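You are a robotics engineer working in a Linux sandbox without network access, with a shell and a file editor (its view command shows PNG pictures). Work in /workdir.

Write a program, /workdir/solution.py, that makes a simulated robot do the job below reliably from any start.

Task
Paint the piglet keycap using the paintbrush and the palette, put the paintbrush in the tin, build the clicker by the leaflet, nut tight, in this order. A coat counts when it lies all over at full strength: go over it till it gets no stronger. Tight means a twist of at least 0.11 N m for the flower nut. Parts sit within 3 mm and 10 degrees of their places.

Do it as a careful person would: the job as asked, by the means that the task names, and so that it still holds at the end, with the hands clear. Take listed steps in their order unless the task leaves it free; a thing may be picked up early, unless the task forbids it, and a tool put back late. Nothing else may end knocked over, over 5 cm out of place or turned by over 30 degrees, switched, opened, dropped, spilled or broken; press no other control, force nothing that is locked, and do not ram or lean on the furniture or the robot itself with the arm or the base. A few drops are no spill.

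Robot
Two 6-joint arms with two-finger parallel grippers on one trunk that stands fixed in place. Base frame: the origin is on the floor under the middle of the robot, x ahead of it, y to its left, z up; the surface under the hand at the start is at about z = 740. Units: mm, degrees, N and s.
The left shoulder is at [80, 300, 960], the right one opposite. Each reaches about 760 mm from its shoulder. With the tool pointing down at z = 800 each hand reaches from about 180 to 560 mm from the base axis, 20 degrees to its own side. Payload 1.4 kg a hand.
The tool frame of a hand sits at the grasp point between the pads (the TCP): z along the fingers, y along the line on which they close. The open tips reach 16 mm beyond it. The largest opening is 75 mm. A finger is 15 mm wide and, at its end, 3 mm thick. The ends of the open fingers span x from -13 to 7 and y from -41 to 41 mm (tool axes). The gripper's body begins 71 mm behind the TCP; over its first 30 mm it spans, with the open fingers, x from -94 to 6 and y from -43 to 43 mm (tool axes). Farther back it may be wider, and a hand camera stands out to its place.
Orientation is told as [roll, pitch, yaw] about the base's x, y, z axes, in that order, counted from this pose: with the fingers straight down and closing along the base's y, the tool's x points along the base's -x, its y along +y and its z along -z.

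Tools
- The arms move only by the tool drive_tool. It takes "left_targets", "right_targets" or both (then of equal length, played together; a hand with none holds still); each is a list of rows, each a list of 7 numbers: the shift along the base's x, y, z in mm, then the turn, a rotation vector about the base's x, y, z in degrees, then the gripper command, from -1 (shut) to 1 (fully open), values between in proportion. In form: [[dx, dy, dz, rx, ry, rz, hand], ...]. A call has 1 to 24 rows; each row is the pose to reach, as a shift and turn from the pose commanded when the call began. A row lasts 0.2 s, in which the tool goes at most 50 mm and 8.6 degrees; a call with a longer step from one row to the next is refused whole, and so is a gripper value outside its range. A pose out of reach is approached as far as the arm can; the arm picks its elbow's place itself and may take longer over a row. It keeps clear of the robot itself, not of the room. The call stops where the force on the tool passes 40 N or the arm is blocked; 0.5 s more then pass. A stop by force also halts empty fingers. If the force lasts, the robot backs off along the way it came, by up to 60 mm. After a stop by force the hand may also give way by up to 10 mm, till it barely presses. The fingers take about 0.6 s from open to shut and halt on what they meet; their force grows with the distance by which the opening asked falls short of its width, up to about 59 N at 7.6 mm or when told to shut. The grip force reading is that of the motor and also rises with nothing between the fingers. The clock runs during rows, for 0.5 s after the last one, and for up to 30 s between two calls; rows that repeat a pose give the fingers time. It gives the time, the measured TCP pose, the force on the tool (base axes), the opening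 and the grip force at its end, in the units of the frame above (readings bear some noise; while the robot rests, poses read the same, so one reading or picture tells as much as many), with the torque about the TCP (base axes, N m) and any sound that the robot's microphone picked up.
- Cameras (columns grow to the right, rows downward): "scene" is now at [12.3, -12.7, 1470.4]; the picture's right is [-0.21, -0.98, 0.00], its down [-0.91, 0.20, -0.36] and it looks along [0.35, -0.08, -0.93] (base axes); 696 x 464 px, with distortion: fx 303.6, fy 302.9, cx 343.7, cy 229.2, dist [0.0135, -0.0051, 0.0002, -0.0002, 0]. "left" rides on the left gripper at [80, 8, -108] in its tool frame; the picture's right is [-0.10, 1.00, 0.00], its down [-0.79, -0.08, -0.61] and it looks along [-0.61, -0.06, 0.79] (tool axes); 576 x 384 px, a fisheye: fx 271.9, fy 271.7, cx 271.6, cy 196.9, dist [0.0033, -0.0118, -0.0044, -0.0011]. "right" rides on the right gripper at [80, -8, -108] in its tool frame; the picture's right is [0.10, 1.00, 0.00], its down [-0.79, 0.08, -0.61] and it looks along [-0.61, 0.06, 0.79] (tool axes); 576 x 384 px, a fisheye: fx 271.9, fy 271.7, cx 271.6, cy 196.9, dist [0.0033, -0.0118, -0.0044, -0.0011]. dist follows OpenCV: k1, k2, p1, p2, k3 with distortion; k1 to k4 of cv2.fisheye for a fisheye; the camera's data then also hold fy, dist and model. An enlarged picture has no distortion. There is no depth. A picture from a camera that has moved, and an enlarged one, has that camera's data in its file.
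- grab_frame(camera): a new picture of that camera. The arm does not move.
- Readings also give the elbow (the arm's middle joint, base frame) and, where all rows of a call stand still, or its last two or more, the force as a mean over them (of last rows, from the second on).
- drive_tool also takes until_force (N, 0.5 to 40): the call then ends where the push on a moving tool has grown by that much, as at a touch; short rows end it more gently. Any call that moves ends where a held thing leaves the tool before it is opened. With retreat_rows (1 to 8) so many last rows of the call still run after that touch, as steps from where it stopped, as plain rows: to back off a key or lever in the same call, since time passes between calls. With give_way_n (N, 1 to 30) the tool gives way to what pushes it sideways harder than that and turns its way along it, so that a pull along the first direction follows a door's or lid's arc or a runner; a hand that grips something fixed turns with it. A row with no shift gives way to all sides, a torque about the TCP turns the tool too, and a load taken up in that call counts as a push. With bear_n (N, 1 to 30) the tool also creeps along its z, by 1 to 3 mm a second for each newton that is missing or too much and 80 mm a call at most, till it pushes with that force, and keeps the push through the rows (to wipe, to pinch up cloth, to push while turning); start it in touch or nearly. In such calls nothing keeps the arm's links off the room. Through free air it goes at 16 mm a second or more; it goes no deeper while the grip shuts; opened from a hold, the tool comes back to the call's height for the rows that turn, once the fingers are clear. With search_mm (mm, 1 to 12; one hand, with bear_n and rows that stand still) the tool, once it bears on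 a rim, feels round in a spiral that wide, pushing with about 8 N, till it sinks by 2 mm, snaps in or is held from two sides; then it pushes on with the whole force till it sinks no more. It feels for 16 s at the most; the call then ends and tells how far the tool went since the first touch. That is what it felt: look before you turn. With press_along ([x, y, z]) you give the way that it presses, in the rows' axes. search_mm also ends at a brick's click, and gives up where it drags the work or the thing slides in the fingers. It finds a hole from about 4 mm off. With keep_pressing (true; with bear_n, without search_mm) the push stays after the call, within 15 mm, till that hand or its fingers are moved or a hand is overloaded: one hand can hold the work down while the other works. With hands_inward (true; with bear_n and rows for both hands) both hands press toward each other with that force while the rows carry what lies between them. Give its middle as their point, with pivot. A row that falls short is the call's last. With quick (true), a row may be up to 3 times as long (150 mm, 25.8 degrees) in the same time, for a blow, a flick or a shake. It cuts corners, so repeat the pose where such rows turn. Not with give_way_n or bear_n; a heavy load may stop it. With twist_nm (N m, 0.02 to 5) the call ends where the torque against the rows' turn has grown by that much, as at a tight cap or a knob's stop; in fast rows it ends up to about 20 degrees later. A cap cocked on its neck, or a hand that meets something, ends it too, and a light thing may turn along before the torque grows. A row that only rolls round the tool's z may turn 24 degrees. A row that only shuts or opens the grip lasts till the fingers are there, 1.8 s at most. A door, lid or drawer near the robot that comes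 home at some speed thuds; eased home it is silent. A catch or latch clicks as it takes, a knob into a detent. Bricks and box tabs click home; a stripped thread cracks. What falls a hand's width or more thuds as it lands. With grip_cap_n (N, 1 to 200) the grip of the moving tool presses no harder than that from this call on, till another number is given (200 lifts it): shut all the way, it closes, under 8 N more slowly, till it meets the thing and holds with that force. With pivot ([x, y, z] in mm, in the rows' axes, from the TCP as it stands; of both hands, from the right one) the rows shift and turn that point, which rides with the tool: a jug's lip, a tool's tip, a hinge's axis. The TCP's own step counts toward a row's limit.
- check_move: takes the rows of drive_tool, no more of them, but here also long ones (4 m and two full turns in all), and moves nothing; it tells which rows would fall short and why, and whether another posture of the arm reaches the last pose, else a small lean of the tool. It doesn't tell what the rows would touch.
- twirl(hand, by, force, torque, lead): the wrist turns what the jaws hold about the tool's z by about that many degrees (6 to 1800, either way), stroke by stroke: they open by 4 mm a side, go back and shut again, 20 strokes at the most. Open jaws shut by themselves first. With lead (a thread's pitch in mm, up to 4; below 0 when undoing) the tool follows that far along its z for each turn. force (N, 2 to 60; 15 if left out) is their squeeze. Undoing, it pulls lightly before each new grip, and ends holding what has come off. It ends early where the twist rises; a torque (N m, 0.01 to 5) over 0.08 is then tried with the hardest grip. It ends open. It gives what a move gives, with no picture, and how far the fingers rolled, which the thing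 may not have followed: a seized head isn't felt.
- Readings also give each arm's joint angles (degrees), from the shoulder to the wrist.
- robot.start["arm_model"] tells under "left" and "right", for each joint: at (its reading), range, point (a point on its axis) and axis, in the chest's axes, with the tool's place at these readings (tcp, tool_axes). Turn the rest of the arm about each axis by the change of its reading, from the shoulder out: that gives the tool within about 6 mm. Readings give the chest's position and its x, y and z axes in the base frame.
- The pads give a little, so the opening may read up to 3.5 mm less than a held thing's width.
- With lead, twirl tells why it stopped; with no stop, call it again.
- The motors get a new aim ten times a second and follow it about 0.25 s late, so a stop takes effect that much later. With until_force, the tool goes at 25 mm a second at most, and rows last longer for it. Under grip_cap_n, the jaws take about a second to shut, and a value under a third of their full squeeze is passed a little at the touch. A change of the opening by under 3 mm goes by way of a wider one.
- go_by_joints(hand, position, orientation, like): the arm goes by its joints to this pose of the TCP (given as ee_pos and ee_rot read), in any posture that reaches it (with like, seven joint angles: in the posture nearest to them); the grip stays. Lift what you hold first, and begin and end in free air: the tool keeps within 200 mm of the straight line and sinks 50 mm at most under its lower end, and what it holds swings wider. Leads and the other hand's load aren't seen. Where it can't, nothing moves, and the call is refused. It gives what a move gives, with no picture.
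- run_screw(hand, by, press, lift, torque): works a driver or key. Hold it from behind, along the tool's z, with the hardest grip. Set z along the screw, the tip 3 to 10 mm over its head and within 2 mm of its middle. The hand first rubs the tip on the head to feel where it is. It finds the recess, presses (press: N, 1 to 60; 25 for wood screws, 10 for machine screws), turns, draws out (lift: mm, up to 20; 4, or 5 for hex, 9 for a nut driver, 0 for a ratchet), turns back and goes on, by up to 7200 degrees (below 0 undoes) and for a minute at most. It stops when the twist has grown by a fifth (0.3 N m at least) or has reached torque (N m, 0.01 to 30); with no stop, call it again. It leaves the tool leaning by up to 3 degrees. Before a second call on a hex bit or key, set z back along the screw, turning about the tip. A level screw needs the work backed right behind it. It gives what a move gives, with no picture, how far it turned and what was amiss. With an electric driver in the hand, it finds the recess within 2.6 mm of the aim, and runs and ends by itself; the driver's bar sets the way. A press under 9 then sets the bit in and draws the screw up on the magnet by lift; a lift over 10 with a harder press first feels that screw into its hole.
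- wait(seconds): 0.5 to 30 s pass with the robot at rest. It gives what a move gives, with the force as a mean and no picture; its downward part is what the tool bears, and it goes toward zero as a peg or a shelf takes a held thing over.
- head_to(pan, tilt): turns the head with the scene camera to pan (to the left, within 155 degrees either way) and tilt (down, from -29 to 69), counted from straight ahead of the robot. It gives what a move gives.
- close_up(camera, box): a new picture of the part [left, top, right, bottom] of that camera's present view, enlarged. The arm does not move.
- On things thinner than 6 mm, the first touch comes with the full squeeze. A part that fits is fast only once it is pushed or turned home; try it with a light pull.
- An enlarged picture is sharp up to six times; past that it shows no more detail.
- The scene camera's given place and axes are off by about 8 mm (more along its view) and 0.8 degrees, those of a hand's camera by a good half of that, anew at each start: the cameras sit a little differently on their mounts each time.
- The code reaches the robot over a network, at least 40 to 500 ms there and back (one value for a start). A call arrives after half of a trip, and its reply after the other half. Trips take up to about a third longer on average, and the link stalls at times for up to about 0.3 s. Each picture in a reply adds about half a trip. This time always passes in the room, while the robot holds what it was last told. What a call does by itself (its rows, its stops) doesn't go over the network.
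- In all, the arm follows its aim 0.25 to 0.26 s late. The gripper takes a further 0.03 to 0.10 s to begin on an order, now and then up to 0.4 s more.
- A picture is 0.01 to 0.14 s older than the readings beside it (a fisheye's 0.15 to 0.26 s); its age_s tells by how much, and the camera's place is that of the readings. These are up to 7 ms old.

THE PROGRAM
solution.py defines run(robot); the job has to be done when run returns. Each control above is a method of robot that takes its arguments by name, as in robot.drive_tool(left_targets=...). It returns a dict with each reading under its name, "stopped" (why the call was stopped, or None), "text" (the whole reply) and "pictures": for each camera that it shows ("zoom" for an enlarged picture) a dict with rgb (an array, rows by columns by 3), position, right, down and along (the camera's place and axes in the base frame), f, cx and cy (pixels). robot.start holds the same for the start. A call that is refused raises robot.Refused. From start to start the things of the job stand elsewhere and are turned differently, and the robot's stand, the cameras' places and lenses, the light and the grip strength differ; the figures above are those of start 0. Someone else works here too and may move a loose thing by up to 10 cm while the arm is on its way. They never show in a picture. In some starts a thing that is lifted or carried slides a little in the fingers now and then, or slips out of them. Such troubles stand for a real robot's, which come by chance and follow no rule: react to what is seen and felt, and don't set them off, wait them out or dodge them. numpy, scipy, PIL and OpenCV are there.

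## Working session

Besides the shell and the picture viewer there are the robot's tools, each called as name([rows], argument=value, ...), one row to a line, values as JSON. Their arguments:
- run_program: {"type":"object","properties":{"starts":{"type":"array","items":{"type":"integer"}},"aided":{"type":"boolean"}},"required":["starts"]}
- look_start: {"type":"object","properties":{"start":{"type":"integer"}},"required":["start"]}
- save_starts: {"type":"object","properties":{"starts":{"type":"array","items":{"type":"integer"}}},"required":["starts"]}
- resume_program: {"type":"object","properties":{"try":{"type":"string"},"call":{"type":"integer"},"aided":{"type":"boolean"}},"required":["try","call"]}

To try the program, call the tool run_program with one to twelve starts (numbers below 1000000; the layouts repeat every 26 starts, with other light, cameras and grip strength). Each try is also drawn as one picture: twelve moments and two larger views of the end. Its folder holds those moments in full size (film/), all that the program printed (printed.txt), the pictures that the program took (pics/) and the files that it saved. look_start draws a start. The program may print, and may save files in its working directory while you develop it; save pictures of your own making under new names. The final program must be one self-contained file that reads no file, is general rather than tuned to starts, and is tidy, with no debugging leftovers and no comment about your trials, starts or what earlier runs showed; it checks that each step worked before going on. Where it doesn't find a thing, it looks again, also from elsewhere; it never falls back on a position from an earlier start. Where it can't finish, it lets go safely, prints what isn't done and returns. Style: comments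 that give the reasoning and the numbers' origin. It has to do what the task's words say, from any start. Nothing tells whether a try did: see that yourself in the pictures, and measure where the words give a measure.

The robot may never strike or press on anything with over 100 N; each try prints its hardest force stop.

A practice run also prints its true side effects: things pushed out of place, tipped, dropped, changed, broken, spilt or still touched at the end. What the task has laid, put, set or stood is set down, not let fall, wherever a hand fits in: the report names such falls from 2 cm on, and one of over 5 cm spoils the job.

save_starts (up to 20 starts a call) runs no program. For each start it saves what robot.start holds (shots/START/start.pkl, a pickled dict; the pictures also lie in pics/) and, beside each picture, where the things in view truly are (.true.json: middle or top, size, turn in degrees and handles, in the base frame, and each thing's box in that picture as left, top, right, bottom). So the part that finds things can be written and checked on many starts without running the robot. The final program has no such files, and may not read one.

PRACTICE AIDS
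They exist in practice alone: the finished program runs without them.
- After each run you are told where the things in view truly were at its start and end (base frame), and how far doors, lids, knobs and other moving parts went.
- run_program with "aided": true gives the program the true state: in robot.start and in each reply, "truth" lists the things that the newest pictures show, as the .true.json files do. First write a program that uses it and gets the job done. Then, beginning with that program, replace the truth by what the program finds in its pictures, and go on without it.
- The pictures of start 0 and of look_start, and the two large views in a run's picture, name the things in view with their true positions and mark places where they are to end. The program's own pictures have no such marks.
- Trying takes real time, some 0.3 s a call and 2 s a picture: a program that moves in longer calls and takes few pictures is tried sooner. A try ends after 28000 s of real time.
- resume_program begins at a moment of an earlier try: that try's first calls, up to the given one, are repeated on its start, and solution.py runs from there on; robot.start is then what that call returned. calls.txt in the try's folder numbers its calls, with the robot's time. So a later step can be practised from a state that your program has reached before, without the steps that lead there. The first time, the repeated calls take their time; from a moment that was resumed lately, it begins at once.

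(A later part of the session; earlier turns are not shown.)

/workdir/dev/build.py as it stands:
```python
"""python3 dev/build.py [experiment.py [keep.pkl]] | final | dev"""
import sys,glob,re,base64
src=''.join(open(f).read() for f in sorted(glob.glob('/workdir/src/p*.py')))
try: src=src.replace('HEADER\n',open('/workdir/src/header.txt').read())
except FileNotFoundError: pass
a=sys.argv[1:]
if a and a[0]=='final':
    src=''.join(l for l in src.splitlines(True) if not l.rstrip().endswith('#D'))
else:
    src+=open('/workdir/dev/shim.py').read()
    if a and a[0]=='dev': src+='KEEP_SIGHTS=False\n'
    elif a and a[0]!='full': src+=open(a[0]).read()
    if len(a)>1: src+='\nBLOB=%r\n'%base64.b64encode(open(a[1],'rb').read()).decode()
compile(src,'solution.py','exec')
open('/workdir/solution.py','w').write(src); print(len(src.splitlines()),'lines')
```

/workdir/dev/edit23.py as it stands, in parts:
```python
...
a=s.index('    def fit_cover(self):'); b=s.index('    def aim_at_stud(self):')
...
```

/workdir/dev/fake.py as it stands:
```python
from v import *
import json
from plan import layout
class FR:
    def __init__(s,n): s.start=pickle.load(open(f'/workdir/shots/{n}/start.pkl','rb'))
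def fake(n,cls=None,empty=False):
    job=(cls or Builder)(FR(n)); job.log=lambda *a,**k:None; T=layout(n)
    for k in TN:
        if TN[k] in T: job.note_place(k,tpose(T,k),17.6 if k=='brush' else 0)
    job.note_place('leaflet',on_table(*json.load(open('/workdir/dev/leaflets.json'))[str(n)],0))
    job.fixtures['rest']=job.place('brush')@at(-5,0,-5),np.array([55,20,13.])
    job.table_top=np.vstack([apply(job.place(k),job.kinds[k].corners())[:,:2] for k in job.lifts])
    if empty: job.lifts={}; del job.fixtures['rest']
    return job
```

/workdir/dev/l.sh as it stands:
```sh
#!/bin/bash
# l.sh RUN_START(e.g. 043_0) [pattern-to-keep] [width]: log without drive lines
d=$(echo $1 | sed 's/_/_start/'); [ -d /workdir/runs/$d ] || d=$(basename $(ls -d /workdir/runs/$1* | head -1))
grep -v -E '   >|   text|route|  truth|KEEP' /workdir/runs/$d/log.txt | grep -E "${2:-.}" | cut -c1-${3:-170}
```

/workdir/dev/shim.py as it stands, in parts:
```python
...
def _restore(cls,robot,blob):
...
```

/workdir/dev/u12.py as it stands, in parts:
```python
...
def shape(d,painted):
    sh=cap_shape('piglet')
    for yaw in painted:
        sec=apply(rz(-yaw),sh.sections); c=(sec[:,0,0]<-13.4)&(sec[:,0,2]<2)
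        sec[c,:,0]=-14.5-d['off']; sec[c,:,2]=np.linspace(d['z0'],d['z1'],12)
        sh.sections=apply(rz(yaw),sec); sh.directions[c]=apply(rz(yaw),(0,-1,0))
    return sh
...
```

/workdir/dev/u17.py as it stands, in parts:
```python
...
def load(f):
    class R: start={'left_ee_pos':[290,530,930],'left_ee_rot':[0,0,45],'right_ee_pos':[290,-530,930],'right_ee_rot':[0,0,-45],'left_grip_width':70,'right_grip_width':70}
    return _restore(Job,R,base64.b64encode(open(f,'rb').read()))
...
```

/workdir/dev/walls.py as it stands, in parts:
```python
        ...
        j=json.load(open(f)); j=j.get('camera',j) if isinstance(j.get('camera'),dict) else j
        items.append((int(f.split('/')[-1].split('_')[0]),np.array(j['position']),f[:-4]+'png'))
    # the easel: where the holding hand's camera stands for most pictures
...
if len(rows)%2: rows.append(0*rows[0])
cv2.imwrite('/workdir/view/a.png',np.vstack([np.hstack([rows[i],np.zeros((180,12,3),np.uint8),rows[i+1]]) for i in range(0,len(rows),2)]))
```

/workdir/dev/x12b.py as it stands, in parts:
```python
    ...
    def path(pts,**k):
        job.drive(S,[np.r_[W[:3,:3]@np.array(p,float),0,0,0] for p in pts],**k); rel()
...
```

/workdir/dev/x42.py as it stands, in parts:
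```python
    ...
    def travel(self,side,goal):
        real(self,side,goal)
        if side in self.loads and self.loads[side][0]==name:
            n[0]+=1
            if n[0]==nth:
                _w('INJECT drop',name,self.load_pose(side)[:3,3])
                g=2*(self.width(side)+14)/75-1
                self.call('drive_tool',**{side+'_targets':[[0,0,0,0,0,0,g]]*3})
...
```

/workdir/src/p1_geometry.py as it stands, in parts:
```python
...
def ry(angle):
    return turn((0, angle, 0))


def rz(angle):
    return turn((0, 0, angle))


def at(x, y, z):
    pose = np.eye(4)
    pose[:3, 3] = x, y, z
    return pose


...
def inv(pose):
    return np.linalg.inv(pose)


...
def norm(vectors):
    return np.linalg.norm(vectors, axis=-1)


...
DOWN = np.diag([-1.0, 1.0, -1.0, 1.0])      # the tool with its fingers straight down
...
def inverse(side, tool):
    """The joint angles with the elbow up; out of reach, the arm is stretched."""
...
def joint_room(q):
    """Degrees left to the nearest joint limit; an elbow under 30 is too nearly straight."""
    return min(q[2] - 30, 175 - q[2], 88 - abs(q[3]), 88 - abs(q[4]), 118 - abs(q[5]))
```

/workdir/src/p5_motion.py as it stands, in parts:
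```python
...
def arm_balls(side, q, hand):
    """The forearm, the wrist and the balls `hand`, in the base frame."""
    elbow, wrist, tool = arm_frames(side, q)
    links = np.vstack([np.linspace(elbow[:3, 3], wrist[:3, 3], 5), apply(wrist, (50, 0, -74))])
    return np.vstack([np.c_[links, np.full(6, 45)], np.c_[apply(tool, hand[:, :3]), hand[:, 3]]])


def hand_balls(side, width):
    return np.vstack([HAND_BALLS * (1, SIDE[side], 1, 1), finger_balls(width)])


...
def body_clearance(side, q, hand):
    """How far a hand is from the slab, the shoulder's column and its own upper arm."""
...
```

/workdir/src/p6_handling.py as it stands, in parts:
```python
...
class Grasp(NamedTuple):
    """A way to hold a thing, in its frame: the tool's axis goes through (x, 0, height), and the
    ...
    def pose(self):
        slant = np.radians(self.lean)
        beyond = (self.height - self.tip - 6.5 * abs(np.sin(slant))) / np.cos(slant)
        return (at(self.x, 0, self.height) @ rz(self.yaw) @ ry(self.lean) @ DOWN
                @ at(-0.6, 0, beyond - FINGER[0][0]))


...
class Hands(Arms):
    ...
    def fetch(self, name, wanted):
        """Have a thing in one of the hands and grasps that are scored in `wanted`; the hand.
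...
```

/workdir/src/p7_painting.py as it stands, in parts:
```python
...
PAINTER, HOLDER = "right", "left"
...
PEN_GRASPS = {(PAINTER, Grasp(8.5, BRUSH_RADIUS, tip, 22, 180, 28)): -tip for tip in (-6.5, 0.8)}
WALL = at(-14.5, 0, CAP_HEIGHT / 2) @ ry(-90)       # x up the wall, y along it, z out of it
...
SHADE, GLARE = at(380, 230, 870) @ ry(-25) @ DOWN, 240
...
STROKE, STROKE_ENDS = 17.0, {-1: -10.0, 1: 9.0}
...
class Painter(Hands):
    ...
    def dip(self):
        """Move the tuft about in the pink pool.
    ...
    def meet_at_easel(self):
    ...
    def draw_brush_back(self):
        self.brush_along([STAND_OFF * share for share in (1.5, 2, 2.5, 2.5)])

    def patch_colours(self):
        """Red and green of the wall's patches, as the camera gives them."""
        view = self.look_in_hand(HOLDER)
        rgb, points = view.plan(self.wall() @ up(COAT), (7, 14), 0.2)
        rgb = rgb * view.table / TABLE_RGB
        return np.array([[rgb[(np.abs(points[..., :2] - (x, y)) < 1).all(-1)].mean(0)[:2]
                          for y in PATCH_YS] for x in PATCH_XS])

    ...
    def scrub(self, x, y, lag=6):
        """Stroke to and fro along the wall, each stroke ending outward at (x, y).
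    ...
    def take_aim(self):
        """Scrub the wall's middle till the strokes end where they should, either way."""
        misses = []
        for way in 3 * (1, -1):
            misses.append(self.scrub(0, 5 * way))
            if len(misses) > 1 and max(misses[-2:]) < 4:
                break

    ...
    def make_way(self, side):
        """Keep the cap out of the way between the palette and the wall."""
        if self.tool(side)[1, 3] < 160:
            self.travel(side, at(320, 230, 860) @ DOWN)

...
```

```bash
cd /workdir; echo 'GLARE=205' > dev/x47.py; python3 dev/build.py dev/x47.py
```

```text
2503 lines
```

run_program(starts=[276,1071,1023,257,273,1048,1063,1077], aided=true)

```text
start 276: the program ran to its end; ended at 3201 s after 1847 calls; force stops 0; side effects: none; picture: runs/080_start276/film.png
truly, at the start (base frame, mm): paintbrush middle [410.0, -240.0, 762.0], turned -7.0 degrees; piglet keycap middle [395.0, 86.0, 747.0], turned -108.0 degrees; palette middle [509.0, -231.0, 745.0], turned -72.0 degrees; tin top [300.0, -273.0, 744.0], turned -93.0 degrees; clicker base middle [297.0, 21.0, 759.0], turned 111.0 degrees; clicker cover middle [337.0, 364.0, 744.0], turned -75.0 degrees; flower nut middle [422.0, 360.0, 747.0], turned -48.0 degrees; hen keycap middle [497.0, 279.0, 747.0], turned -63.0 degrees; cow keycap middle [473.0, 54.0, 747.0], turned 148.0 degrees; panda keycap middle [400.0, 153.0, 747.0], turned 87.0 degrees; brush rest middle [410.0, -245.0, 752.0], turned -97.0 degrees; tin middle [300.0, -273.0, 749.0], turned -93.0 degrees; first switch stem middle [325.0, -52.0, 774.0], slid to -0.0 (shut 0.0, open 3.0); fourth switch stem middle [284.0, 55.0, 774.0], slid to -0.0 (shut 0.0,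 open 3.0); third switch stem middle [298.0, 19.0, 774.0], slid to -0.0 (shut 0.0, open 3.0); second switch stem middle [311.0, -16.0, 774.0], slid to -0.0 (shut 0.0, open 3.0)
truly, at the end (base frame, mm): paintbrush middle [439.0, -69.0, 745.0], turned 45.0 degrees; piglet keycap middle [359.0, 75.0, 747.0], turned -58.0 degrees; palette middle [510.0, -231.0, 745.0], turned -73.0 degrees; tin top [300.0, -273.0, 744.0], turned -93.0 degrees; clicker base middle [297.0, 21.0, 759.0], turned 111.0 degrees; clicker cover middle [337.0, 364.0, 744.0], turned -75.0 degrees; flower nut middle [422.0, 360.0, 747.0], turned -48.0 degrees; hen keycap middle [497.0, 279.0, 747.0], turned -63.0 degrees; cow keycap middle [473.0, 54.0, 747.0], turned 148.0 degrees; panda keycap middle [400.0, 153.0, 747.0], turned 87.0 degrees; tin middle [300.0, -273.0, 749.0], turned -93.0 degrees; brush rest middle [409.0, -245.0, 752.0], turned -97.0 degrees
truly, parts that move: first switch stem slides from 0 (shut) to 3 (open) mm: -0 at the start, -0 to -0 on the way, -0 at the end; fourth switch stem slides from 0 (shut) to 3 (open) mm: -0 at the start, -0 to -0 on the way, -0 at the end; third switch stem slides from 0 (shut) to 3 (open) mm: -0 at the start, -0 to -0 on the way, -0 at the end; second switch stem slides from 0 (shut) to 3 (open) mm: -0 at the start, -0 to -0 on the way, -0 at the end
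paint the piglet's first wall: the coat has stopped short of full strength
paint the piglet's first wall: the coat has stopped short of full strength
paint the piglet's first wall: the coat has stopped short of full strength
paint the piglet's first wall: the coat has stopped short of full strength
paint the piglet's first wall: the coat has stopped short of full strength
paint the piglet's first wall: the coat has stopped short of full strength
paint the piglet's first wall: the coat has stopped short of full strength
paint the piglet's first wall: the coat has stopped short of full strength
Not done: paint the piglet's first wall; paint the piglet's second wall; paint the piglet's third wall; paint the piglet's fourth wall; put the brush in the tin; lay the piglet down; make room to build; put the cover on; put the nut on; tighten the nut; click the hen on; click the cow on; click the panda on; click the piglet on; take the hands away

start 1071: the program ran to its end; ended at 2048 s after 1162 calls; force stops 0; side effects: none; picture: runs/080_start1071/film.png
truly, at the start (base frame, mm): paintbrush middle [372.0, -278.0, 762.0], turned 0.0 degrees; piglet keycap middle [279.0, -13.0, 747.0], turned 9.0 degrees; palette middle [459.0, -279.0, 745.0], turned -91.0 degrees; tin top [281.0, -339.0, 744.0], turned -91.0 degrees; clicker base middle [469.0, -83.0, 759.0], turned 89.0 degrees; clicker cover middle [524.0, 248.0, 744.0], turned -110.0 degrees; flower nut middle [327.0, 358.0, 747.0], turned 71.0 degrees; hen keycap middle [303.0, 181.0, 747.0], turned -12.0 degrees; cow keycap middle [423.0, 168.0, 747.0], turned -74.0 degrees; panda keycap middle [298.0, 127.0, 747.0], turned 141.0 degrees; brush rest middle [372.0, -283.0, 752.0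], turned -90.0 degrees; tin middle [281.0, -339.0, 749.0], turned -91.0 degrees; first switch stem middle [468.0, -161.0, 774.0], slid to -0.0 (shut 0.0, open 3.0); second switch stem middle [468.0, -123.0, 774.0], slid to -0.0 (shut 0.0, open 3.0); third switch stem middle [469.0, -85.0, 774.0], slid to -0.0 (shut 0.0, open 3.0); fourth switch stem middle [470.0, -47.0, 774.0], slid to -0.0 (shut 0.0, open 3.0)
truly, at the end (base frame, mm): paintbrush middle [279.0, -338.0, 749.0], turned -1.0 degrees; piglet keycap middle [414.0, 33.0, 781.0], turned 41.0 degrees; palette middle [459.0, -279.0, 745.0], turned -91.0 degrees; tin top [281.0, -339.0, 744.0], turned -91.0 degrees; clicker base middle [387.0, 9.0, 759.0], turned 42.0 degrees; clicker cover middle [387.0, 9.0, 762.0], turned 42.0 degrees; flower nut middle [451.0, 66.0, 774.0], turned 70.0 degrees; hen keycap middle [329.0, -43.0, 781.0], turned 42.0 degrees; cow keycap middle [358.0, -17.0, 781.0], turned 41.0 degrees; panda keycap middle [386.0, 8.0, 781.0], turned 42.0 degrees; tin middle [281.0, -339.0, 749.0], turned -91.0 degrees; brush rest middle [372.0, -283.0, 752.0], turned -90.0 degrees
truly, parts that move: first switch stem slides from 0 (shut) to 3 (open) mm: -0 at the start, -0 to 3 on the way, -0 at the end; second switch stem slides from 0 (shut) to 3 (open) mm: -0 at the start, -0 to 3 on the way, -0 at the end; third switch stem slides from 0 (shut) to 3 (open) mm: -0 at the start, -0 to 3 on the way, -0 at the end; fourth switch stem slides from 0 (shut) to 3 (open) mm: -0 at the start, -0 to 3 on the way, -0 at the end
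Done.

start 1023: the program ran to its end; ended at 1557 s after 755 calls; force stops 0; side effects: none; picture: runs/080_start1023/film.png
truly, at the start (base frame, mm): paintbrush middle [446.0, -242.0, 762.0], turned 19.0 degrees; piglet keycap middle [337.0, 102.0, 747.0], turned 24.0 degrees; palette middle [584.0, -275.0, 745.0], turned -11.0 degrees; tin top [309.0, -283.0, 744.0], turned -94.0 degrees; clicker base middle [468.0, 15.0, 759.0], turned -90.0 degrees; clicker cover middle [539.0, 100.0, 744.0], turned -95.0 degrees; flower nut middle [522.0, 363.0, 747.0], turned -7.0 degrees; hen keycap middle [372.0, 206.0, 747.0], turned -176.0 degrees; cow keycap middle [460.0, 159.0, 747.0], turned -10.0 degrees; panda keycap middle [323.0, 276.0, 747.0], turned -152.0 degrees; brush rest middle [448.0, -247.0, 752.0], turned -71.0 degrees; tin middle [309.0, -283.0, 749.0], turned -94.0 degrees; first switch stem middle [468.0, 93.0, 774.0], slid to -0.0 (shut 0.0, open 3.0); second switch stem middle [468.0, 55.0, 774.0], slid to -0.0 (shut 0.0, open 3.0); fourth switch stem middle [468.0, -21.0, 774.0], slid to -0.0 (shut 0.0, open 3.0); third switch stem middle [468.0, 17.0, 774.0], slid to -0.0 (shut 0.0, open 3.0)
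truly, at the end (base frame, mm): paintbrush middle [308.0, -283.0, 749.0], turned -4.0 degrees; piglet keycap middle [374.0, 52.0, 781.0], turned -60.0 degrees; palette middle [585.0, -275.0, 745.0], turned -11.0 degrees; tin top [306.0, -282.0, 744.0], turned -93.0 degrees; clicker base middle [356.0, 83.0, 759.0], turned -59.0 degrees; clicker cover middle [356.0, 83.0, 762.0], turned -60.0 degrees; flower nut middle [399.0, 10.0, 774.0], turned -86.0 degrees; hen keycap middle [316.0, 150.0, 781.0], turned -60.0 degrees; cow keycap middle [336.0, 117.0, 781.0], turned -60.0 degrees; panda keycap middle [355.0, 85.0, 781.0], turned -60.0 degrees; tin middle [306.0, -282.0, 749.0], turned -93.0 degrees; brush rest middle [448.0, -247.0, 752.0], turned -71.0 degrees
truly, parts that move: first switch stem slides from 0 (shut) to 3 (open) mm: -0 at the start, -0 to 3 on the way, -0 at the end; second switch stem slides from 0 (shut) to 3 (open) mm: -0 at the start, -0 to 3 on the way, -0 at the end; fourth switch stem slides from 0 (shut) to 3 (open) mm: -0 at the start, -0 to 3 on the way, -0 at the end; third switch stem slides from 0 (shut) to 3 (open) mm: -0 at the start, -0 to 3 on the way, -0 at the end
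Done.

start 257: the program ran to its end; ended at 1932 s after 1108 calls; force stops 1, the hardest at 40 N; side effects: none; picture: runs/080_start257/film.png
truly, at the start (base frame, mm): paintbrush middle [412.0, -391.0, 762.0], turned -2.0 degrees; piglet keycap middle [360.0, -69.0, 747.0], turned -110.0 degrees; palette middle [501.0, -342.0, 745.0], turned -103.0 degrees; tin top [323.0, -372.0, 744.0], turned -81.0 degrees; clicker base middle [433.0, -163.0, 759.0], turned -161.0 degrees; clicker cover middle [516.0, 102.0, 744.0], turned -94.0 degrees; flower nut middle [371.0, 156.0, 747.0], turned 166.0 degrees; hen keycap middle [437.0, 39.0, 747.0], turned 116.0 degrees; cow keycap middle [453.0, -53.0, 747.0], turned -25.0 degrees; panda keycap middle [290.0, -63.0, 747.0], turned 159.0 degrees; fourth switch stem middle [399.0, -175.0, 774.0], slid to -0.0 (shut 0.0, open 3.0); brush rest middle [413.0, -396.0, 752.0], turned -92.0 degrees; tin middle [323.0, -372.0, 749.0], turned -81.0 degrees; third switch stem middle [435.0, -162.0, 774.0], slid to -0.0 (shut 0.0, open 3.0); second switch stem middle [471.0, -150.0, 774.0], slid to -0.0 (shut 0.0, open 3.0); first switch stem middle [507.0, -138.0, 774.0], slid to -0.0 (shut 0.0, open 3.0)
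truly, at the end (base frame, mm): paintbrush middle [315.0, -372.0, 748.0], turned 10.0 degrees; piglet keycap middle [311.0, 257.0, 781.0], turned 91.0 degrees; palette middle [502.0, -342.0, 745.0], turned -103.0 degrees; tin top [318.0, -372.0, 744.0], turned -81.0 degrees; clicker base middle [311.0, 221.0, 759.0], turned 90.0 degrees; clicker cover middle [311.0, 221.0, 762.0], turned 90.0 degrees; flower nut middle [311.0, 306.0, 774.0], turned 143.0 degrees; hen keycap middle [311.0, 143.0, 781.0], turned 90.0 degrees; cow keycap middle [311.0, 181.0, 781.0], turned 90.0 degrees; panda keycap middle [311.0, 219.0, 781.0], turned 90.0 degrees; tin middle [318.0, -372.0, 749.0], turned -81.0 degrees; brush rest middle [413.0, -394.0, 752.0], turned -92.0 degrees
truly, parts that move: fourth switch stem slides from 0 (shut) to 3 (open) mm: -0 at the start, -0 to 3 on the way, -0 at the end; third switch stem slides from 0 (shut) to 3 (open) mm: -0 at the start, -0 to 3 on the way, -0 at the end; second switch stem slides from 0 (shut) to 3 (open) mm: -0 at the start, -0 to 3 on the way, -0 at the end; first switch stem slides from 0 (shut) to 3 (open) mm: -0 at the start, -0 to 3 on the way, -0 at the end
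click the hen on: the hen is not where it was
Done.

start 273: the program ran to its end; ended at 1774 s after 988 calls; force stops 0; side effects: none; picture: runs/080_start273/film.png
truly, at the start (base frame, mm): paintbrush middle [450.0, -326.0, 762.0], turned -2.0 degrees; piglet keycap middle [323.0, -64.0, 747.0], turned 90.0 degrees; palette middle [580.0, -438.0, 745.0], turned -155.0 degrees; tin top [307.0, -325.0, 744.0], turned -95.0 degrees; clicker base middle [504.0, -63.0, 759.0], turned -65.0 degrees; clicker cover middle [438.0, 276.0, 744.0], turned -2.0 degrees; flower nut middle [384.0, 207.0, 747.0], turned -99.0 degrees; hen keycap middle [327.0, 196.0, 747.0], turned 30.0 degrees; cow keycap middle [581.0, 114.0, 747.0], turned 165.0 degrees; panda keycap middle [322.0, -2.0, 747.0], turned -95.0 degrees; brush rest middle [450.0, -331.0, 752.0], turned -92.0 degrees; tin middle [307.0, -325.0, 749.0], turned -95.0 degrees; fourth switch stem middle [519.0, -96.0, 774.0], slid to -0.0 (shut 0.0, open 3.0); third switch stem middle [503.0, -61.0, 774.0], slid to -0.0 (shut 0.0, open 3.0); second switch stem middle [487.0, -27.0, 774.0], slid to -0.0 (shut 0.0, open 3.0); first switch stem middle [471.0, 8.0, 774.0], slid to -0.0 (shut 0.0, open 3.0)
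truly, at the end (base frame, mm): paintbrush middle [305.0, -326.0, 749.0], turned -5.0 degrees; piglet keycap middle [391.0, 26.0, 781.0], turned -86.0 degrees; palette middle [580.0, -438.0, 745.0], turned -155.0 degrees; tin top [307.0, -324.0, 744.0], turned -95.0 degrees; clicker base middle [388.0, 62.0, 759.0], turned -86.0 degrees; clicker cover middle [388.0, 62.0, 762.0], turned -86.0 degrees; flower nut middle [394.0, -23.0, 774.0], turned 6.0 degrees; hen keycap middle [383.0, 140.0, 781.0], turned -87.0 degrees; cow keycap middle [386.0, 102.0, 781.0], turned -87.0 degrees; panda keycap middle [388.0, 64.0, 781.0], turned -86.0 degrees; tin middle [307.0, -324.0, 749.0], turned -95.0 degrees; brush rest middle [450.0, -331.0, 752.0], turned -92.0 degrees
truly, parts that move: fourth switch stem slides from 0 (shut) to 3 (open) mm: -0 at the start, -0 to 3 on the way, -0 at the end; third switch stem slides from 0 (shut) to 3 (open) mm: -0 at the start, -0 to 3 on the way, -0 at the end; second switch stem slides from 0 (shut) to 3 (open) mm: -0 at the start, -0 to 3 on the way, -0 at the end; first switch stem slides from 0 (shut) to 3 (open) mm: -0 at the start, -0 to 3 on the way, -0 at the end
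click the cow on: the cow is not where it was
Done.

start 1048: the program ran to its end; ended at 1229 s after 695 calls; force stops 0; side effects: none; picture: runs/080_start1048/film.png
truly, at the start (base frame, mm): paintbrush middle [384.0, -278.0, 762.0], turned -11.0 degrees; piglet keycap middle [408.0, 132.0, 747.0], turned -81.0 degrees; palette middle [561.0, -237.0, 745.0], turned -4.0 degrees; tin top [247.0, -130.0, 744.0], turned 87.0 degrees; clicker base middle [432.0, -40.0, 759.0], turned 98.0 degrees; clicker cover middle [481.0, 235.0, 744.0], turned -85.0 degrees; flower nut middle [451.0, 440.0, 747.0], turned 154.0 degrees; hen keycap middle [278.0, 255.0, 747.0], turned -5.0 degrees; cow keycap middle [366.0, 274.0, 747.0], turned 119.0 degrees; panda keycap middle [300.0, 326.0, 747.0], turned -29.0 degrees; brush rest middle [384.0, -283.0, 752.0], turned -101.0 degrees; first switch stem middle [443.0, -117.0, 774.0], slid to -0.0 (shut 0.0, open 3.0); second switch stem middle [437.0, -80.0, 774.0], slid to -0.0 (shut 0.0, open 3.0); tin middle [247.0, -130.0, 749.0], turned 87.0 degrees; third switch stem middle [432.0, -42.0, 774.0], slid to -0.0 (shut 0.0, open 3.0); fourth switch stem middle [427.0, -4.0, 774.0], slid to -0.0 (shut 0.0, open 3.0)
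truly, at the end (base frame, mm): paintbrush middle [249.0, -127.0, 749.0], turned 177.0 degrees; piglet keycap middle [369.0, 108.0, 781.0], turned 87.0 degrees; palette middle [561.0, -237.0, 745.0], turned -4.0 degrees; tin top [246.0, -130.0, 744.0], turned 87.0 degrees; clicker base middle [367.0, 72.0, 759.0], turned 87.0 degrees; clicker cover middle [367.0, 73.0, 762.0], turned 87.0 degrees; flower nut middle [371.0, 157.0, 774.0], turned 155.0 degrees; hen keycap middle [363.0, -6.0, 781.0], turned 87.0 degrees; cow keycap middle [365.0, 32.0, 781.0], turned 87.0 degrees; panda keycap middle [367.0, 70.0, 781.0], turned 87.0 degrees; brush rest middle [384.0, -283.0, 752.0], turned -101.0 degrees; tin middle [246.0, -130.0, 749.0], turned 87.0 degrees
truly, parts that move: first switch stem slides from 0 (shut) to 3 (open) mm: -0 at the start, -0 to 3 on the way, -0 at the end; second switch stem slides from 0 (shut) to 3 (open) mm: -0 at the start, -0 to 3 on the way, -0 at the end; third switch stem slides from 0 (shut) to 3 (open) mm: -0 at the start, -0 to 3 on the way, -0 at the end; fourth switch stem slides from 0 (shut) to 3 (open) mm: -0 at the start, -0 to 3 on the way, -0 at the end
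Done.

start 1063: the program ran to its end; ended at 1297 s after 730 calls; force stops 0; side effects: none; picture: runs/080_start1063/film.png
truly, at the start (base frame, mm): paintbrush middle [412.0, -391.0, 762.0], turned -2.0 degrees; piglet keycap middle [360.0, -69.0, 747.0], turned -110.0 degrees; palette middle [501.0, -342.0, 745.0], turned -103.0 degrees; tin top [323.0, -372.0, 744.0], turned -81.0 degrees; clicker base middle [433.0, -163.0, 759.0], turned -161.0 degrees; clicker cover middle [516.0, 102.0, 744.0], turned -94.0 degrees; flower nut middle [371.0, 156.0, 747.0], turned 166.0 degrees; hen keycap middle [437.0, 39.0, 747.0], turned 116.0 degrees; cow keycap middle [453.0, -53.0, 747.0], turned -25.0 degrees; panda keycap middle [290.0, -63.0, 747.0], turned 159.0 degrees; fourth switch stem middle [399.0, -175.0, 774.0], slid to -0.0 (shut 0.0, open 3.0); brush rest middle [413.0, -396.0, 752.0], turned -92.0 degrees; tin middle [323.0, -372.0, 749.0], turned -81.0 degrees; third switch stem middle [435.0, -162.0, 774.0], slid to -0.0 (shut 0.0, open 3.0); second switch stem middle [471.0, -150.0, 774.0], slid to -0.0 (shut 0.0, open 3.0); first switch stem middle [507.0, -138.0, 774.0], slid to -0.0 (shut 0.0, open 3.0)
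truly, at the end (base frame, mm): paintbrush middle [321.0, -372.0, 749.0], turned 10.0 degrees; piglet keycap middle [309.0, 258.0, 781.0], turned 90.0 degrees; palette middle [502.0, -342.0, 745.0], turned -103.0 degrees; tin top [320.0, -372.0, 744.0], turned -81.0 degrees; clicker base middle [309.0, 222.0, 759.0], turned 90.0 degrees; clicker cover middle [309.0, 221.0, 762.0], turned 90.0 degrees; flower nut middle [309.0, 307.0, 774.0], turned 141.0 degrees; hen keycap middle [309.0, 144.0, 781.0], turned 90.0 degrees; cow keycap middle [309.0, 182.0, 781.0], turned 90.0 degrees; panda keycap middle [309.0, 220.0, 781.0], turned 90.0 degrees; tin middle [320.0, -372.0, 749.0], turned -81.0 degrees; brush rest middle [413.0, -396.0, 752.0], turned -92.0 degrees; fourth switch stem middle [309.0, 258.0, 774.0], slid to -0.0 (shut 0.0, open 3.0)
truly, parts that move: fourth switch stem slides from 0 (shut) to 3 (open) mm: -0 at the start, -0 to 3 on the way, -0 at the end; third switch stem slides from 0 (shut) to 3 (open) mm: -0 at the start, -0 to 3 on the way, -0 at the end; second switch stem slides from 0 (shut) to 3 (open) mm: -0 at the start, -0 to 3 on the way, -0 at the end; first switch stem slides from 0 (shut) to 3 (open) mm: -0 at the start, -0 to 3 on the way, -0 at the end
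Done.

start 1077: the program ran to its end; ended at 1259 s after 662 calls; force stops 0; side effects: none; picture: runs/080_start1077/film.png
truly, at the start (base frame, mm): paintbrush middle [345.0, -297.0, 762.0], turned -9.0 degrees; piglet keycap middle [443.0, 91.0, 747.0], turned -3.0 degrees; palette middle [463.0, -259.0, 745.0], turned 106.0 degrees; tin top [242.0, -324.0, 744.0], turned -91.0 degrees; clicker base middle [404.0, -76.0, 759.0], turned 22.0 degrees; clicker cover middle [538.0, 328.0, 744.0], turned 77.0 degrees; flower nut middle [346.0, 329.0, 747.0], turned 50.0 degrees; hen keycap middle [292.0, 158.0, 747.0], turned -126.0 degrees; cow keycap middle [419.0, 173.0, 747.0], turned -66.0 degrees; panda keycap middle [314.0, 219.0, 747.0], turned -138.0 degrees; brush rest middle [345.0, -302.0, 752.0], turned -99.0 degrees; tin middle [242.0, -324.0, 749.0], turned -91.0 degrees; first switch stem middle [332.0, -105.0, 774.0], slid to -0.0 (shut 0.0, open 3.0); second switch stem middle [367.0, -91.0, 774.0], slid to -0.0 (shut 0.0, open 3.0); third switch stem middle [402.0, -77.0, 774.0], slid to -0.0 (shut 0.0, open 3.0); fourth switch stem middle [437.0, -63.0, 774.0], slid to -0.0 (shut 0.0, open 3.0)
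truly, at the end (base frame, mm): paintbrush middle [241.0, -324.0, 749.0], turned -1.0 degrees; piglet keycap middle [424.0, 72.0, 781.0], turned 60.0 degrees; palette middle [463.0, -259.0, 745.0], turned 106.0 degrees; tin top [242.0, -324.0, 744.0], turned -91.0 degrees; clicker base middle [406.0, 41.0, 759.0], turned 59.0 degrees; clicker cover middle [407.0, 41.0, 762.0], turned 60.0 degrees; flower nut middle [449.0, 114.0, 774.0], turned 56.0 degrees; hen keycap middle [366.0, -26.0, 781.0], turned 60.0 degrees; cow keycap middle [386.0, 7.0, 781.0], turned 59.0 degrees; panda keycap middle [405.0, 39.0, 781.0], turned 60.0 degrees; tin middle [242.0, -324.0, 749.0], turned -91.0 degrees; brush rest middle [344.0, -302.0, 752.0], turned -99.0 degrees
truly, parts that move: first switch stem slides from 0 (shut) to 3 (open) mm: -0 at the start, -0 to 3 on the way, -0 at the end; second switch stem slides from 0 (shut) to 3 (open) mm: -0 at the start, -0 to 3 on the way, -0 at the end; third switch stem slides from 0 (shut) to 3 (open) mm: -0 at the start, -0 to 3 on the way, -0 at the end; fourth switch stem slides from 0 (shut) to 3 (open) mm: -0 at the start, -0 to 3 on the way, -0 at the end; light switch rocker turns from -7 (shut) to 7 (open) degrees: 7 at the start, 7 to 7 on the way, 7 at the end
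Done.
```

```bash
cd /workdir; dev/l.sh 080_276 'patches|\] coat|TROUBLE' 120 | head -44; for s in 1071 257 273; do echo == $s; dev/l.sh 080_$s 'patches' 120 | head -2;  dev/l.sh 080_$s '\] coat .* 2 $' 120; done; python3 - <<'E'
import glob,json,numpy as np,cv2
rows=[]
for s in (276,1071,257,273):
    d=f'/workdir/runs/080_start{s}'
    fs=sorted(glob.glob(d+'/pics/*_zoom.png'),key=lambda f:int(f.split('/')[-1].split('_')[0]))
    e=[f for f in fs if np.linalg.norm(np.array(json.load(open(f[:-3]+'json'))['position'])-(262,238,934))<25]
    ims=[]
    for f in [e[i] for i in (0,1,3,6,9,-1)]:
        im=cv2.imread(f); h,w=im.shape[:2]; im=cv2.resize(im[int(.15*h):int(.7*h),int(.2*w):int(.8*w)],(220,190),interpolation=cv2.INTER_AREA); cv2.putText(im,f'{s} '+f.split('/')[-1][:-9],(3,14),0,.5,(0,255,255),1); ims.append(im)
    rows.append(np.hstack(ims))
cv2.imwrite('/workdir/view/a.png',np.vstack(rows))
E
```

```text
[91 126] patches True [254.97 253.02] [255.67 255.66] 
[108 158] patches True [255.4  251.73] [255.67 255.6 ] 
[113 166] coat [-1  6  7  7] [0 0 2 0] 1 
[119 177] patches True [255.02 237.94] [255.61 255.67] 
[124 184] coat [ 7 65 59 43] [ 0  0 42  0] 0 
[130 196] patches True [255.47 254.21] [255.61 255.61] 
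[135 203] coat [-1 -6 -2 -3] [0 0 0 0] 1 
[141 215] patches True [255.41 247.68] [255.64 255.68] 
[146 222] coat [ 0 23 28 -7] [0 0 0 0] 2 
[152 234] patches True [255.47 226.94] [255.69 255.57] 
[157 241] coat [  5 109 116  42] [ 0 11 20 15] 0 
[163 252] patches True [255.5  229.24] [255.65 255.57] 
[168 260] coat [  0  93 106  31] [0 1 3 8] 1 
[174 271] patches True [255.44 246.37] [255.61 255.59] 
[179 278] coat [ 0 25 34 21] [0 0 0 0] 2 
[185 290] patches True [255.5  225.12] [255.66 255.32] 
[190 297] coat [  6 115 124 112] [ 1 25 29 28] 0 
[196 309] patches True [255.34 220.9 ] [255.6  251.94] 
[201 316] coat [ 14 134 143 135] [15 51 49 45] 0 
[207 328] patches True [255.44 232.14] [255.58 255.55] 
[212 335] coat [34 83 93 85] [0 2 2 5] 0 
[218 347] patches True [255.31 217.96] [255.61 249.05] 
[223 354] coat [ 94 143 156 145] [26 60 64 60] 0 
[229 366] patches True [255.49 231.51] [255.69 255.61] 
[234 373] coat [45 93 94 85] [0 1 6 6] 1 
[240 385] patches True [255.42 224.58] [255.6  254.37] 
[245 392] coat [ 59 119 126 120] [ 5 36 33 30] 2 
[251 404] patches True [251.33 211.4 ] [255.63 243.05] 
[256 411] coat [123 163 178 158] [51 90 90 85] 0 
[262 423] patches True [255.48 224.65] [255.6  254.78] 
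[267 430] coat [ 59 121 126 117] [ 3 36 31 24] 1 
[273 442] patches True [255.43 231.59] [255.71 255.65] 
[278 449] coat [35 89 96 84] [0 6 7 7] 2 
[284 461] patches True [255.4  220.85] [255.61 251.61] 
[289 468] coat [ 80 136 142 133] [16 52 53 50] 3 
[295 480] patches True [255.43 239.8 ] [255.65 255.56] 
[300 487] coat [10 49 61 50] [ 0 -1  0  0] 4 
[306 498] patches True [254.88 216.61] [255.63 248.06] 
[311 506] coat [ 99 157 163 150] [30 66 67 54] 5 
[317 517] patches True [255.42 246.1 ] [255.65 255.67] 
[322 524] coat [ 1 21 35 22] [0 0 0 0] 6 
[328 536] patches True [255.44 240.14] [255.66 255.54] 
[333 544] coat [13 55 59 54] [0 0 0 1] 7 
[339 555] patches True [255.49 227.26] [255.67 255.22] 
== 1071
[93 131] patches True [136.03 137.46] [165.03 165.18] 
[113 169] patches True [147.45 131.05] [183.07 176.41] 
[283 456] coat [167 180 178 166] [206 205 221 193] 2 
[436 726] coat [ 71 181 185  82] [234 240 233 222] 2 
[513 856] coat [181 179 185 173] [234 238 232 225] 2 
[675 1139] coat [179 181 186 167] [226 228 237 204] 2 
[837 1422] coat [172 181 190 170] [234 233 233 217] 2 
== 257
[103 132] patches True [153.87 155.96] [185.45 186.9 ] 
[126 176] patches True [161.32 140.5 ] [195.29 189.89] 
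[241 365] coat [167 177 180 162] [206 207 215 190] 2 
[386 617] coat [163 168 171 163] [213 216 215 204] 2 
[564 922] coat [153 170 169 157] [188 190 206 176] 2 
[758 1254] coat [152 159 169 149] [207 212 213 198] 2 
== 273
[89 125] patches True [135.8  138.86] [161.66 166.03] 
[118 184] patches True [154.79 139.07] [186.75 186.72] 
[211 344] coat [163 167 167 157] [214 220 217 206] 2 
[365 619] coat [152 164 162 152] [193 192 211 182] 2 
[528 907] coat [157 168 174 159] [216 218 218 203] 2 
[657 1137] coat [161 167 175 154] [208 210 220 195] 2 
```

View /workdir/view/a.png

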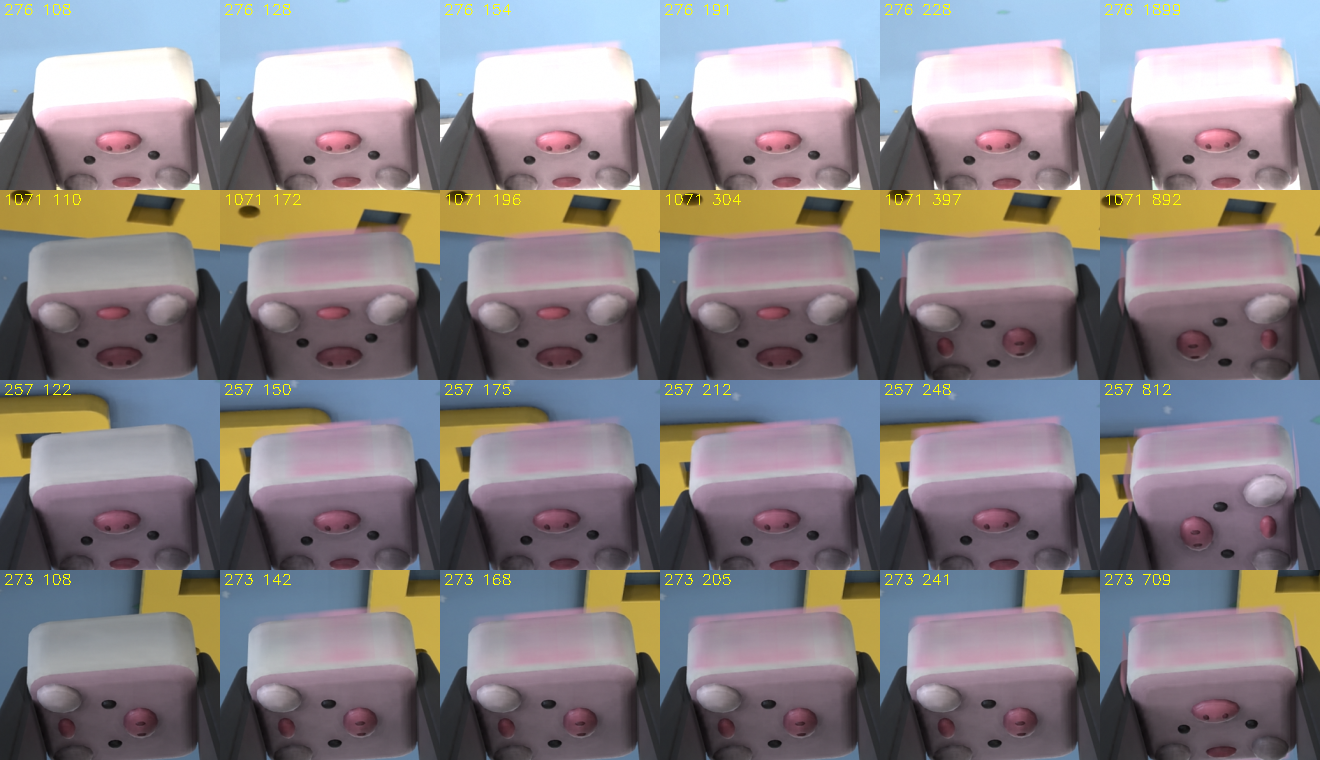

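```bash
cd /workdir; sed -n 28,37p dev/shim.py; sed -n 61,91p dev/shim.py; cat dev/x46.py; grep KEEP runs/080_start276/log.txt; ls runs/080_start276/*.pkl; cd dev; python3 - <<'E'
import sys; sys.path.insert(0,'/workdir/dev')
from fake import *
H=inv(Grasp(29,7,2,0,0,-15).pose())
for (x,y,z) in ((400,230,870),(440,230,870),(440,230,820),(400,230,950),(450,230,950)):
  for pitch in (-25,-45,-60,-75):
    for yaw in (0,):
        T=at(x,y,z)@rz(yaw)@ry(pitch)@DOWN; q=inverse('left',T)
        balls=arm_balls('left',q,hand_balls('left',29))
        print((x,y,z),pitch,yaw,'room %.0f body %.0f low %.0f'%(joint_room(q),body_clearance('left',q,hand_balls('left',29)),(balls[:,2]-balls[:,3]).min()-740),(T@H@WALL)[:3,2].round(2))
E
```

```text
    if truth: _truth(self,*truth)
Senses.log=_log
def _done(job,steps):
    _keep(job,str(len(steps))); _truth(job)
Senses.done=_done
def _go(robot,left,until=0):
    job=_restore(Job,robot,BLOB); steps=list(job.steps())[-left:]
    while len(steps)>until and job.attempt(*steps[0]):
        del steps[0]; job.done(steps)
    return job
def _keep(job,tag):
    d={k:v for k,v in job.__dict__.items() if k not in('robot','reading')}
    def plain(x):
        if isinstance(x,(Estimate,View,Kind,Shape)): return ('@',type(x).__name__,{k:plain(v) for k,v in x.__dict__.items() if k!='rgb'})
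        if isinstance(x,dict): return {k:plain(v) for k,v in x.items()}
        if isinstance(x,Grasp): return ('#',tuple(x))
        return x
    d['kinds']={k:v for k,v in d['kinds'].items() if KINDS.get(k) is not v}
    pickle.dump(plain(d),open(f'keep_{tag}.pkl','wb')); _w('KEEP',tag,'call',_G.calls)
def _restore(cls,robot,blob):
    def rich(x):
        if isinstance(x,tuple) and len(x)==3 and isinstance(x[0],str) and x[0]=='@':
            o=object.__new__(globals()[x[1]]); o.__dict__.update({k:rich(v) for k,v in x[2].items()}); return o
        if isinstance(x,dict): return {k:rich(v) for k,v in x.items()}
        if isinstance(x,tuple) and len(x)==2 and isinstance(x[0],str) and x[0]=='#': return Grasp(*x[1])
        return x
    job=object.__new__(cls); job.__dict__.update(rich(pickle.loads(base64.b64decode(blob)))); job.kinds={**KINDS,**job.kinds}
    job.robot=robot; job.reading=robot.start
    if 'left_ee_pos' not in job.reading: job.call('wait',seconds=0.5)
    return job
_real_run=globals().get('run')
def run(robot):
    r=_Robot(robot); t=time.time()
    try:
        (globals().get('experiment') or _real_run)(r)
    except Exception:
        _w(traceback.format_exc()); print(traceback.format_exc()[-600:])
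    finally:
        _w('END real',time.time()-t)
        if KEEP_SIGHTS: pickle.dump(_G.sights,open('sights.pkl','wb'))
KEEP_SIGHTS=True
def experiment(robot):
    job=Job(robot); steps=list(job.steps())
    while len(steps)>6 and job.attempt(*steps[0]):
        del steps[0]; job.done(steps)
TRIES=3
[14 4] KEEP 17 call 14
[32 34] KEEP 16 call 32
[50 56] KEEP 15 call 50
runs/080_start276/keep_15.pkl
runs/080_start276/keep_16.pkl
runs/080_start276/keep_17.pkl
runs/080_start276/sights.pkl
(400, 230, 870) -25 0 room 53 body 122 low 113 [-0.98  0.   -0.17]
(400, 230, 870) -45 0 room 32 body 83 low 114 [-0.87  0.   -0.5 ]
(400, 230, 870) -60 0 room 18 body 73 low 96 [-0.71  0.   -0.71]
(400, 230, 870) -75 0 room 6 body 80 low 59 [-0.5   0.   -0.87]
(440, 230, 870) -25 0 room 61 body 156 low 113 [-0.98  0.   -0.17]
(440, 230, 870) -45 0 room 41 body 121 low 114 [-0.87  0.   -0.5 ]
(440, 230, 870) -60 0 room 26 body 113 low 96 [-0.71  0.   -0.71]
(440, 230, 870) -75 0 room 15 body 120 low 59 [-0.5   0.   -0.87]
(440, 230, 820) -25 0 room 58 body 137 low 63 [-0.98  0.   -0.17]
(440, 230, 820) -45 0 room 36 body 115 low 64 [-0.87  0.   -0.5 ]
(440, 230, 820) -60 0 room 23 body 113 low 46 [-0.71  0.   -0.71]
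(440, 230, 820) -75 0 room 0 body 95 low 9 [-0.5   0.   -0.87]
(400, 230, 950) -25 0 room 45 body 129 low 193 [-0.98  0.   -0.17]
(400, 230, 950) -45 0 room 45 body 117 low 194 [-0.87  0.   -0.5 ]
(400, 230, 950) -60 0 room 29 body 103 low 176 [-0.71  0.   -0.71]
(400, 230, 950) -75 0 room 14 body 90 low 139 [-0.5   0.   -0.87]
(450, 230, 950) -25 0 room 43 body 158 low 193 [-0.98  0.   -0.17]
(450, 230, 950) -45 0 room 54 body 165 low 194 [-0.87  0.   -0.5 ]
(450, 230, 950) -60 0 room 38 body 144 low 176 [-0.71  0.   -0.71]
(450, 230, 950) -75 0 room 23 body 137 low 139 [-0.5   0.   -0.87]
```

```bash
cd /workdir; cat > dev/x48.py <<'E'
def experiment(robot):
    job=_restore(Job,robot,BLOB)
    job.fetch("piglet", {(HOLDER, Grasp(29, 7, 2, 0, yaw, -15)): 0 for yaw in job.bare_walls})
    job.fetch("brush", PEN_GRASPS); job.make_way(HOLDER); job.dip()
    poses=[(400,230,870,0,-45),(400,230,870,0,-60),(400,230,930,0,-45),(400,230,930,0,-60),(420,230,930,0,-72),(400,230,815,0,-45),(400,230,930,-35,-60),(400,230,930,35,-60)]
    def tour():
        out=[]
        for x,y,z,yaw,pitch in poses:
            try:
                job.travel(HOLDER,at(x,y,z)@rz(yaw)@ry(pitch)@DOWN)
                c=job.patch_colours()+1; out.append(np.log(c[...,0]/c[...,1])); job.log('POSE',(x,y,z,yaw,pitch),c.min((0,1)),c.max((0,1)))
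            except Trouble as e: out.append(np.zeros((2,4))); job.log('POSE',(x,y,z,yaw,pitch),e)
        return out
    a=tour(); job.meet_at_easel(); job.take_aim()
    for way in (1,-1,1,1): job.scrub(0,STROKE_ENDS[way])
    job.draw_brush_back(); b=tour()
    for p,u,v in zip(poses,a,b): job.log('RISE',p,*np.round(1000*(v-u)).astype(int))
E
python3 dev/build.py dev/x48.py runs/080_start276/keep_15.pkl
```

```text
2521 lines
```

resume_program(try="080_start276", call=50, aided=true)

```text
start 276: the program ran to its end; ended at 205 s after 89 calls; force stops 0; side effects: ck piglet is still touched; ck brush is still touched; picture: runs/081_start276/film.png
truly, at the start (base frame, mm): paintbrush middle [410.0, -240.0, 762.0], turned -7.0 degrees; piglet keycap middle [395.0, 86.0, 747.0], turned -108.0 degrees; palette middle [509.0, -231.0, 745.0], turned -72.0 degrees; tin top [300.0, -273.0, 744.0], turned -93.0 degrees; clicker base middle [297.0, 21.0, 759.0], turned 111.0 degrees; clicker cover middle [337.0, 364.0, 744.0], turned -75.0 degrees; flower nut middle [422.0, 360.0, 747.0], turned -48.0 degrees; hen keycap middle [497.0, 279.0, 747.0], turned -63.0 degrees; cow keycap middle [473.0, 54.0, 747.0], turned 148.0 degrees; panda keycap middle [400.0, 153.0, 747.0], turned 87.0 degrees; brush rest middle [410.0, -245.0, 752.0], turned -97.0 degrees; tin middle [300.0, -273.0, 749.0], turned -93.0 degrees; first switch stem middle [325.0, -52.0, 774.0], slid to -0.0 (shut 0.0, open 3.0); fourth switch stem middle [284.0, 55.0, 774.0], slid to -0.0 (shut 0.0, open 3.0); third switch stem middle [298.0, 19.0, 774.0], slid to -0.0 (shut 0.0, open 3.0); second switch stem middle [311.0, -16.0, 774.0], slid to -0.0 (shut 0.0, open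 3.0)
truly, at the end (base frame, mm): paintbrush middle [300.0, -84.0, 998.0], turned 74.0 degrees; piglet keycap middle [408.0, 232.0, 929.0], turned -56.0 degrees; palette middle [509.0, -231.0, 745.0], turned -72.0 degrees; tin top [300.0, -273.0, 744.0], turned -93.0 degrees; clicker base middle [297.0, 21.0, 759.0], turned 111.0 degrees; clicker cover middle [337.0, 364.0, 744.0], turned -75.0 degrees; flower nut middle [422.0, 360.0, 747.0], turned -48.0 degrees; hen keycap middle [497.0, 279.0, 747.0], turned -63.0 degrees; cow keycap middle [473.0, 54.0, 747.0], turned 148.0 degrees; panda keycap middle [400.0, 153.0, 747.0], turned 87.0 degrees; first switch stem middle [325.0, -52.0, 774.0], slid to -0.0 (shut 0.0, open 3.0); second switch stem middle [311.0, -16.0, 774.0], slid to -0.0 (shut 0.0, open 3.0); third switch stem middle [298.0, 19.0, 774.0], slid to -0.0 (shut 0.0, open 3.0); fourth switch stem middle [284.0, 55.0, 774.0], slid to -0.0 (shut 0.0, open 3.0); leaflet middle [652.0, 68.0, 873.0], turned -89.0 degrees; tin middle [300.0, -273.0, 749.0], turned -93.0 degrees
truly, parts that move: first switch stem slides from 0 (shut) to 3 (open) mm: -0 at the start, -0 to -0 on the way, -0 at the end; fourth switch stem slides from 0 (shut) to 3 (open) mm: -0 at the start, -0 to -0 on the way, -0 at the end; third switch stem slides from 0 (shut) to 3 (open) mm: -0 at the start, -0 to -0 on the way, -0 at the end; second switch stem slides from 0 (shut) to 3 (open) mm: -0 at the start, -0 to -0 on the way, -0 at the end
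```

```bash
cd /workdir; dev/l.sh 081_276 'POSE|RISE' 150; python3 - <<'E'
import glob,json,numpy as np,cv2
d='/workdir/runs/081_start276'
fs=sorted(glob.glob(d+'/pics/*_zoom.png'),key=lambda f:int(f.split('/')[-1].split('_')[0]))[-8:]
ims=[cv2.resize(cv2.imread(f),(300,260),interpolation=cv2.INTER_AREA) for f in fs]
cv2.imwrite('/workdir/view/a.png',np.vstack([np.hstack(ims[:4]),np.hstack(ims[4:])]))
E
```

```text
[32 110] POSE (400, 230, 870, 0, -45) [186.71 189.88] [255.47 255.2 ] 
[34 112] POSE (400, 230, 870, 0, -60) [153.77 160.43] [247.8  245.78] 
[36 113] POSE (400, 230, 930, 0, -45) [198.36 195.12] [252.92 247.  ] 
[38 115] POSE (400, 230, 930, 0, -60) [161.68 164.83] [254.71 251.19] 
[40 117] POSE (420, 230, 930, 0, -72) [162.31 164.87] [212.1  213.33] 
[42 119] POSE (400, 230, 815, 0, -45) [175.85 182.2 ] [254.21 250.11] 
[44 121] POSE (400, 230, 930, -35, -60) [153.82 156.39] [216.64 211.89] 
[46 125] POSE (400, 230, 930, 35, -60) [182.88 189.33] [255.69 255.63] 
[75 189] POSE (400, 230, 870, 0, -45) [197.38 185.64] [255.66 255.01] 
[77 191] POSE (400, 230, 870, 0, -60) [168.8  163.65] [255.37 251.74] 
[79 193] POSE (400, 230, 930, 0, -45) [219.19 200.31] [255.49 246.63] 
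[81 194] POSE (400, 230, 930, 0, -60) [160.56 153.42] [251.63 231.02] 
[83 196] POSE (420, 230, 930, 0, -72) [168.23 153.82] [208.44 202.42] 
[85 198] POSE (400, 230, 815, 0, -45) [169.95 164.02] [253.77 238.5 ] 
[87 200] POSE (400, 230, 930, -35, -60) [155.56 147.39] [211.47 199.35] 
[89 204] POSE (400, 230, 930, 35, -60) [177.16 170.62] [251.06 239.52] 
[89 204] RISE (400, 230, 870, 0, -45) [30 54 90 78] [  1 149 169 157] 
[89 204] RISE (400, 230, 870, 0, -60) [32 47 77 73] [  5 172 180 185] 
[89 204] RISE (400, 230, 930, 0, -45) [30 58 87 74] [ 17 167 210 192] 
[89 204] RISE (400, 230, 930, 0, -60) [25 41 62 69] [ 40 223 228 201] 
[89 204] RISE (420, 230, 930, 0, -72) [31 46 76 67] [ 35 214 228 196] 
[89 204] RISE (400, 230, 815, 0, -45) [37 49 85 71] [ 38 216 224 198] 
[89 204] RISE (400, 230, 930, -35, -60) [28 50 80 71] [ 37 220 229 195] 
[89 204] RISE (400, 230, 930, 35, -60) [34 48 79 72] [ 47 221 229 199] 
```

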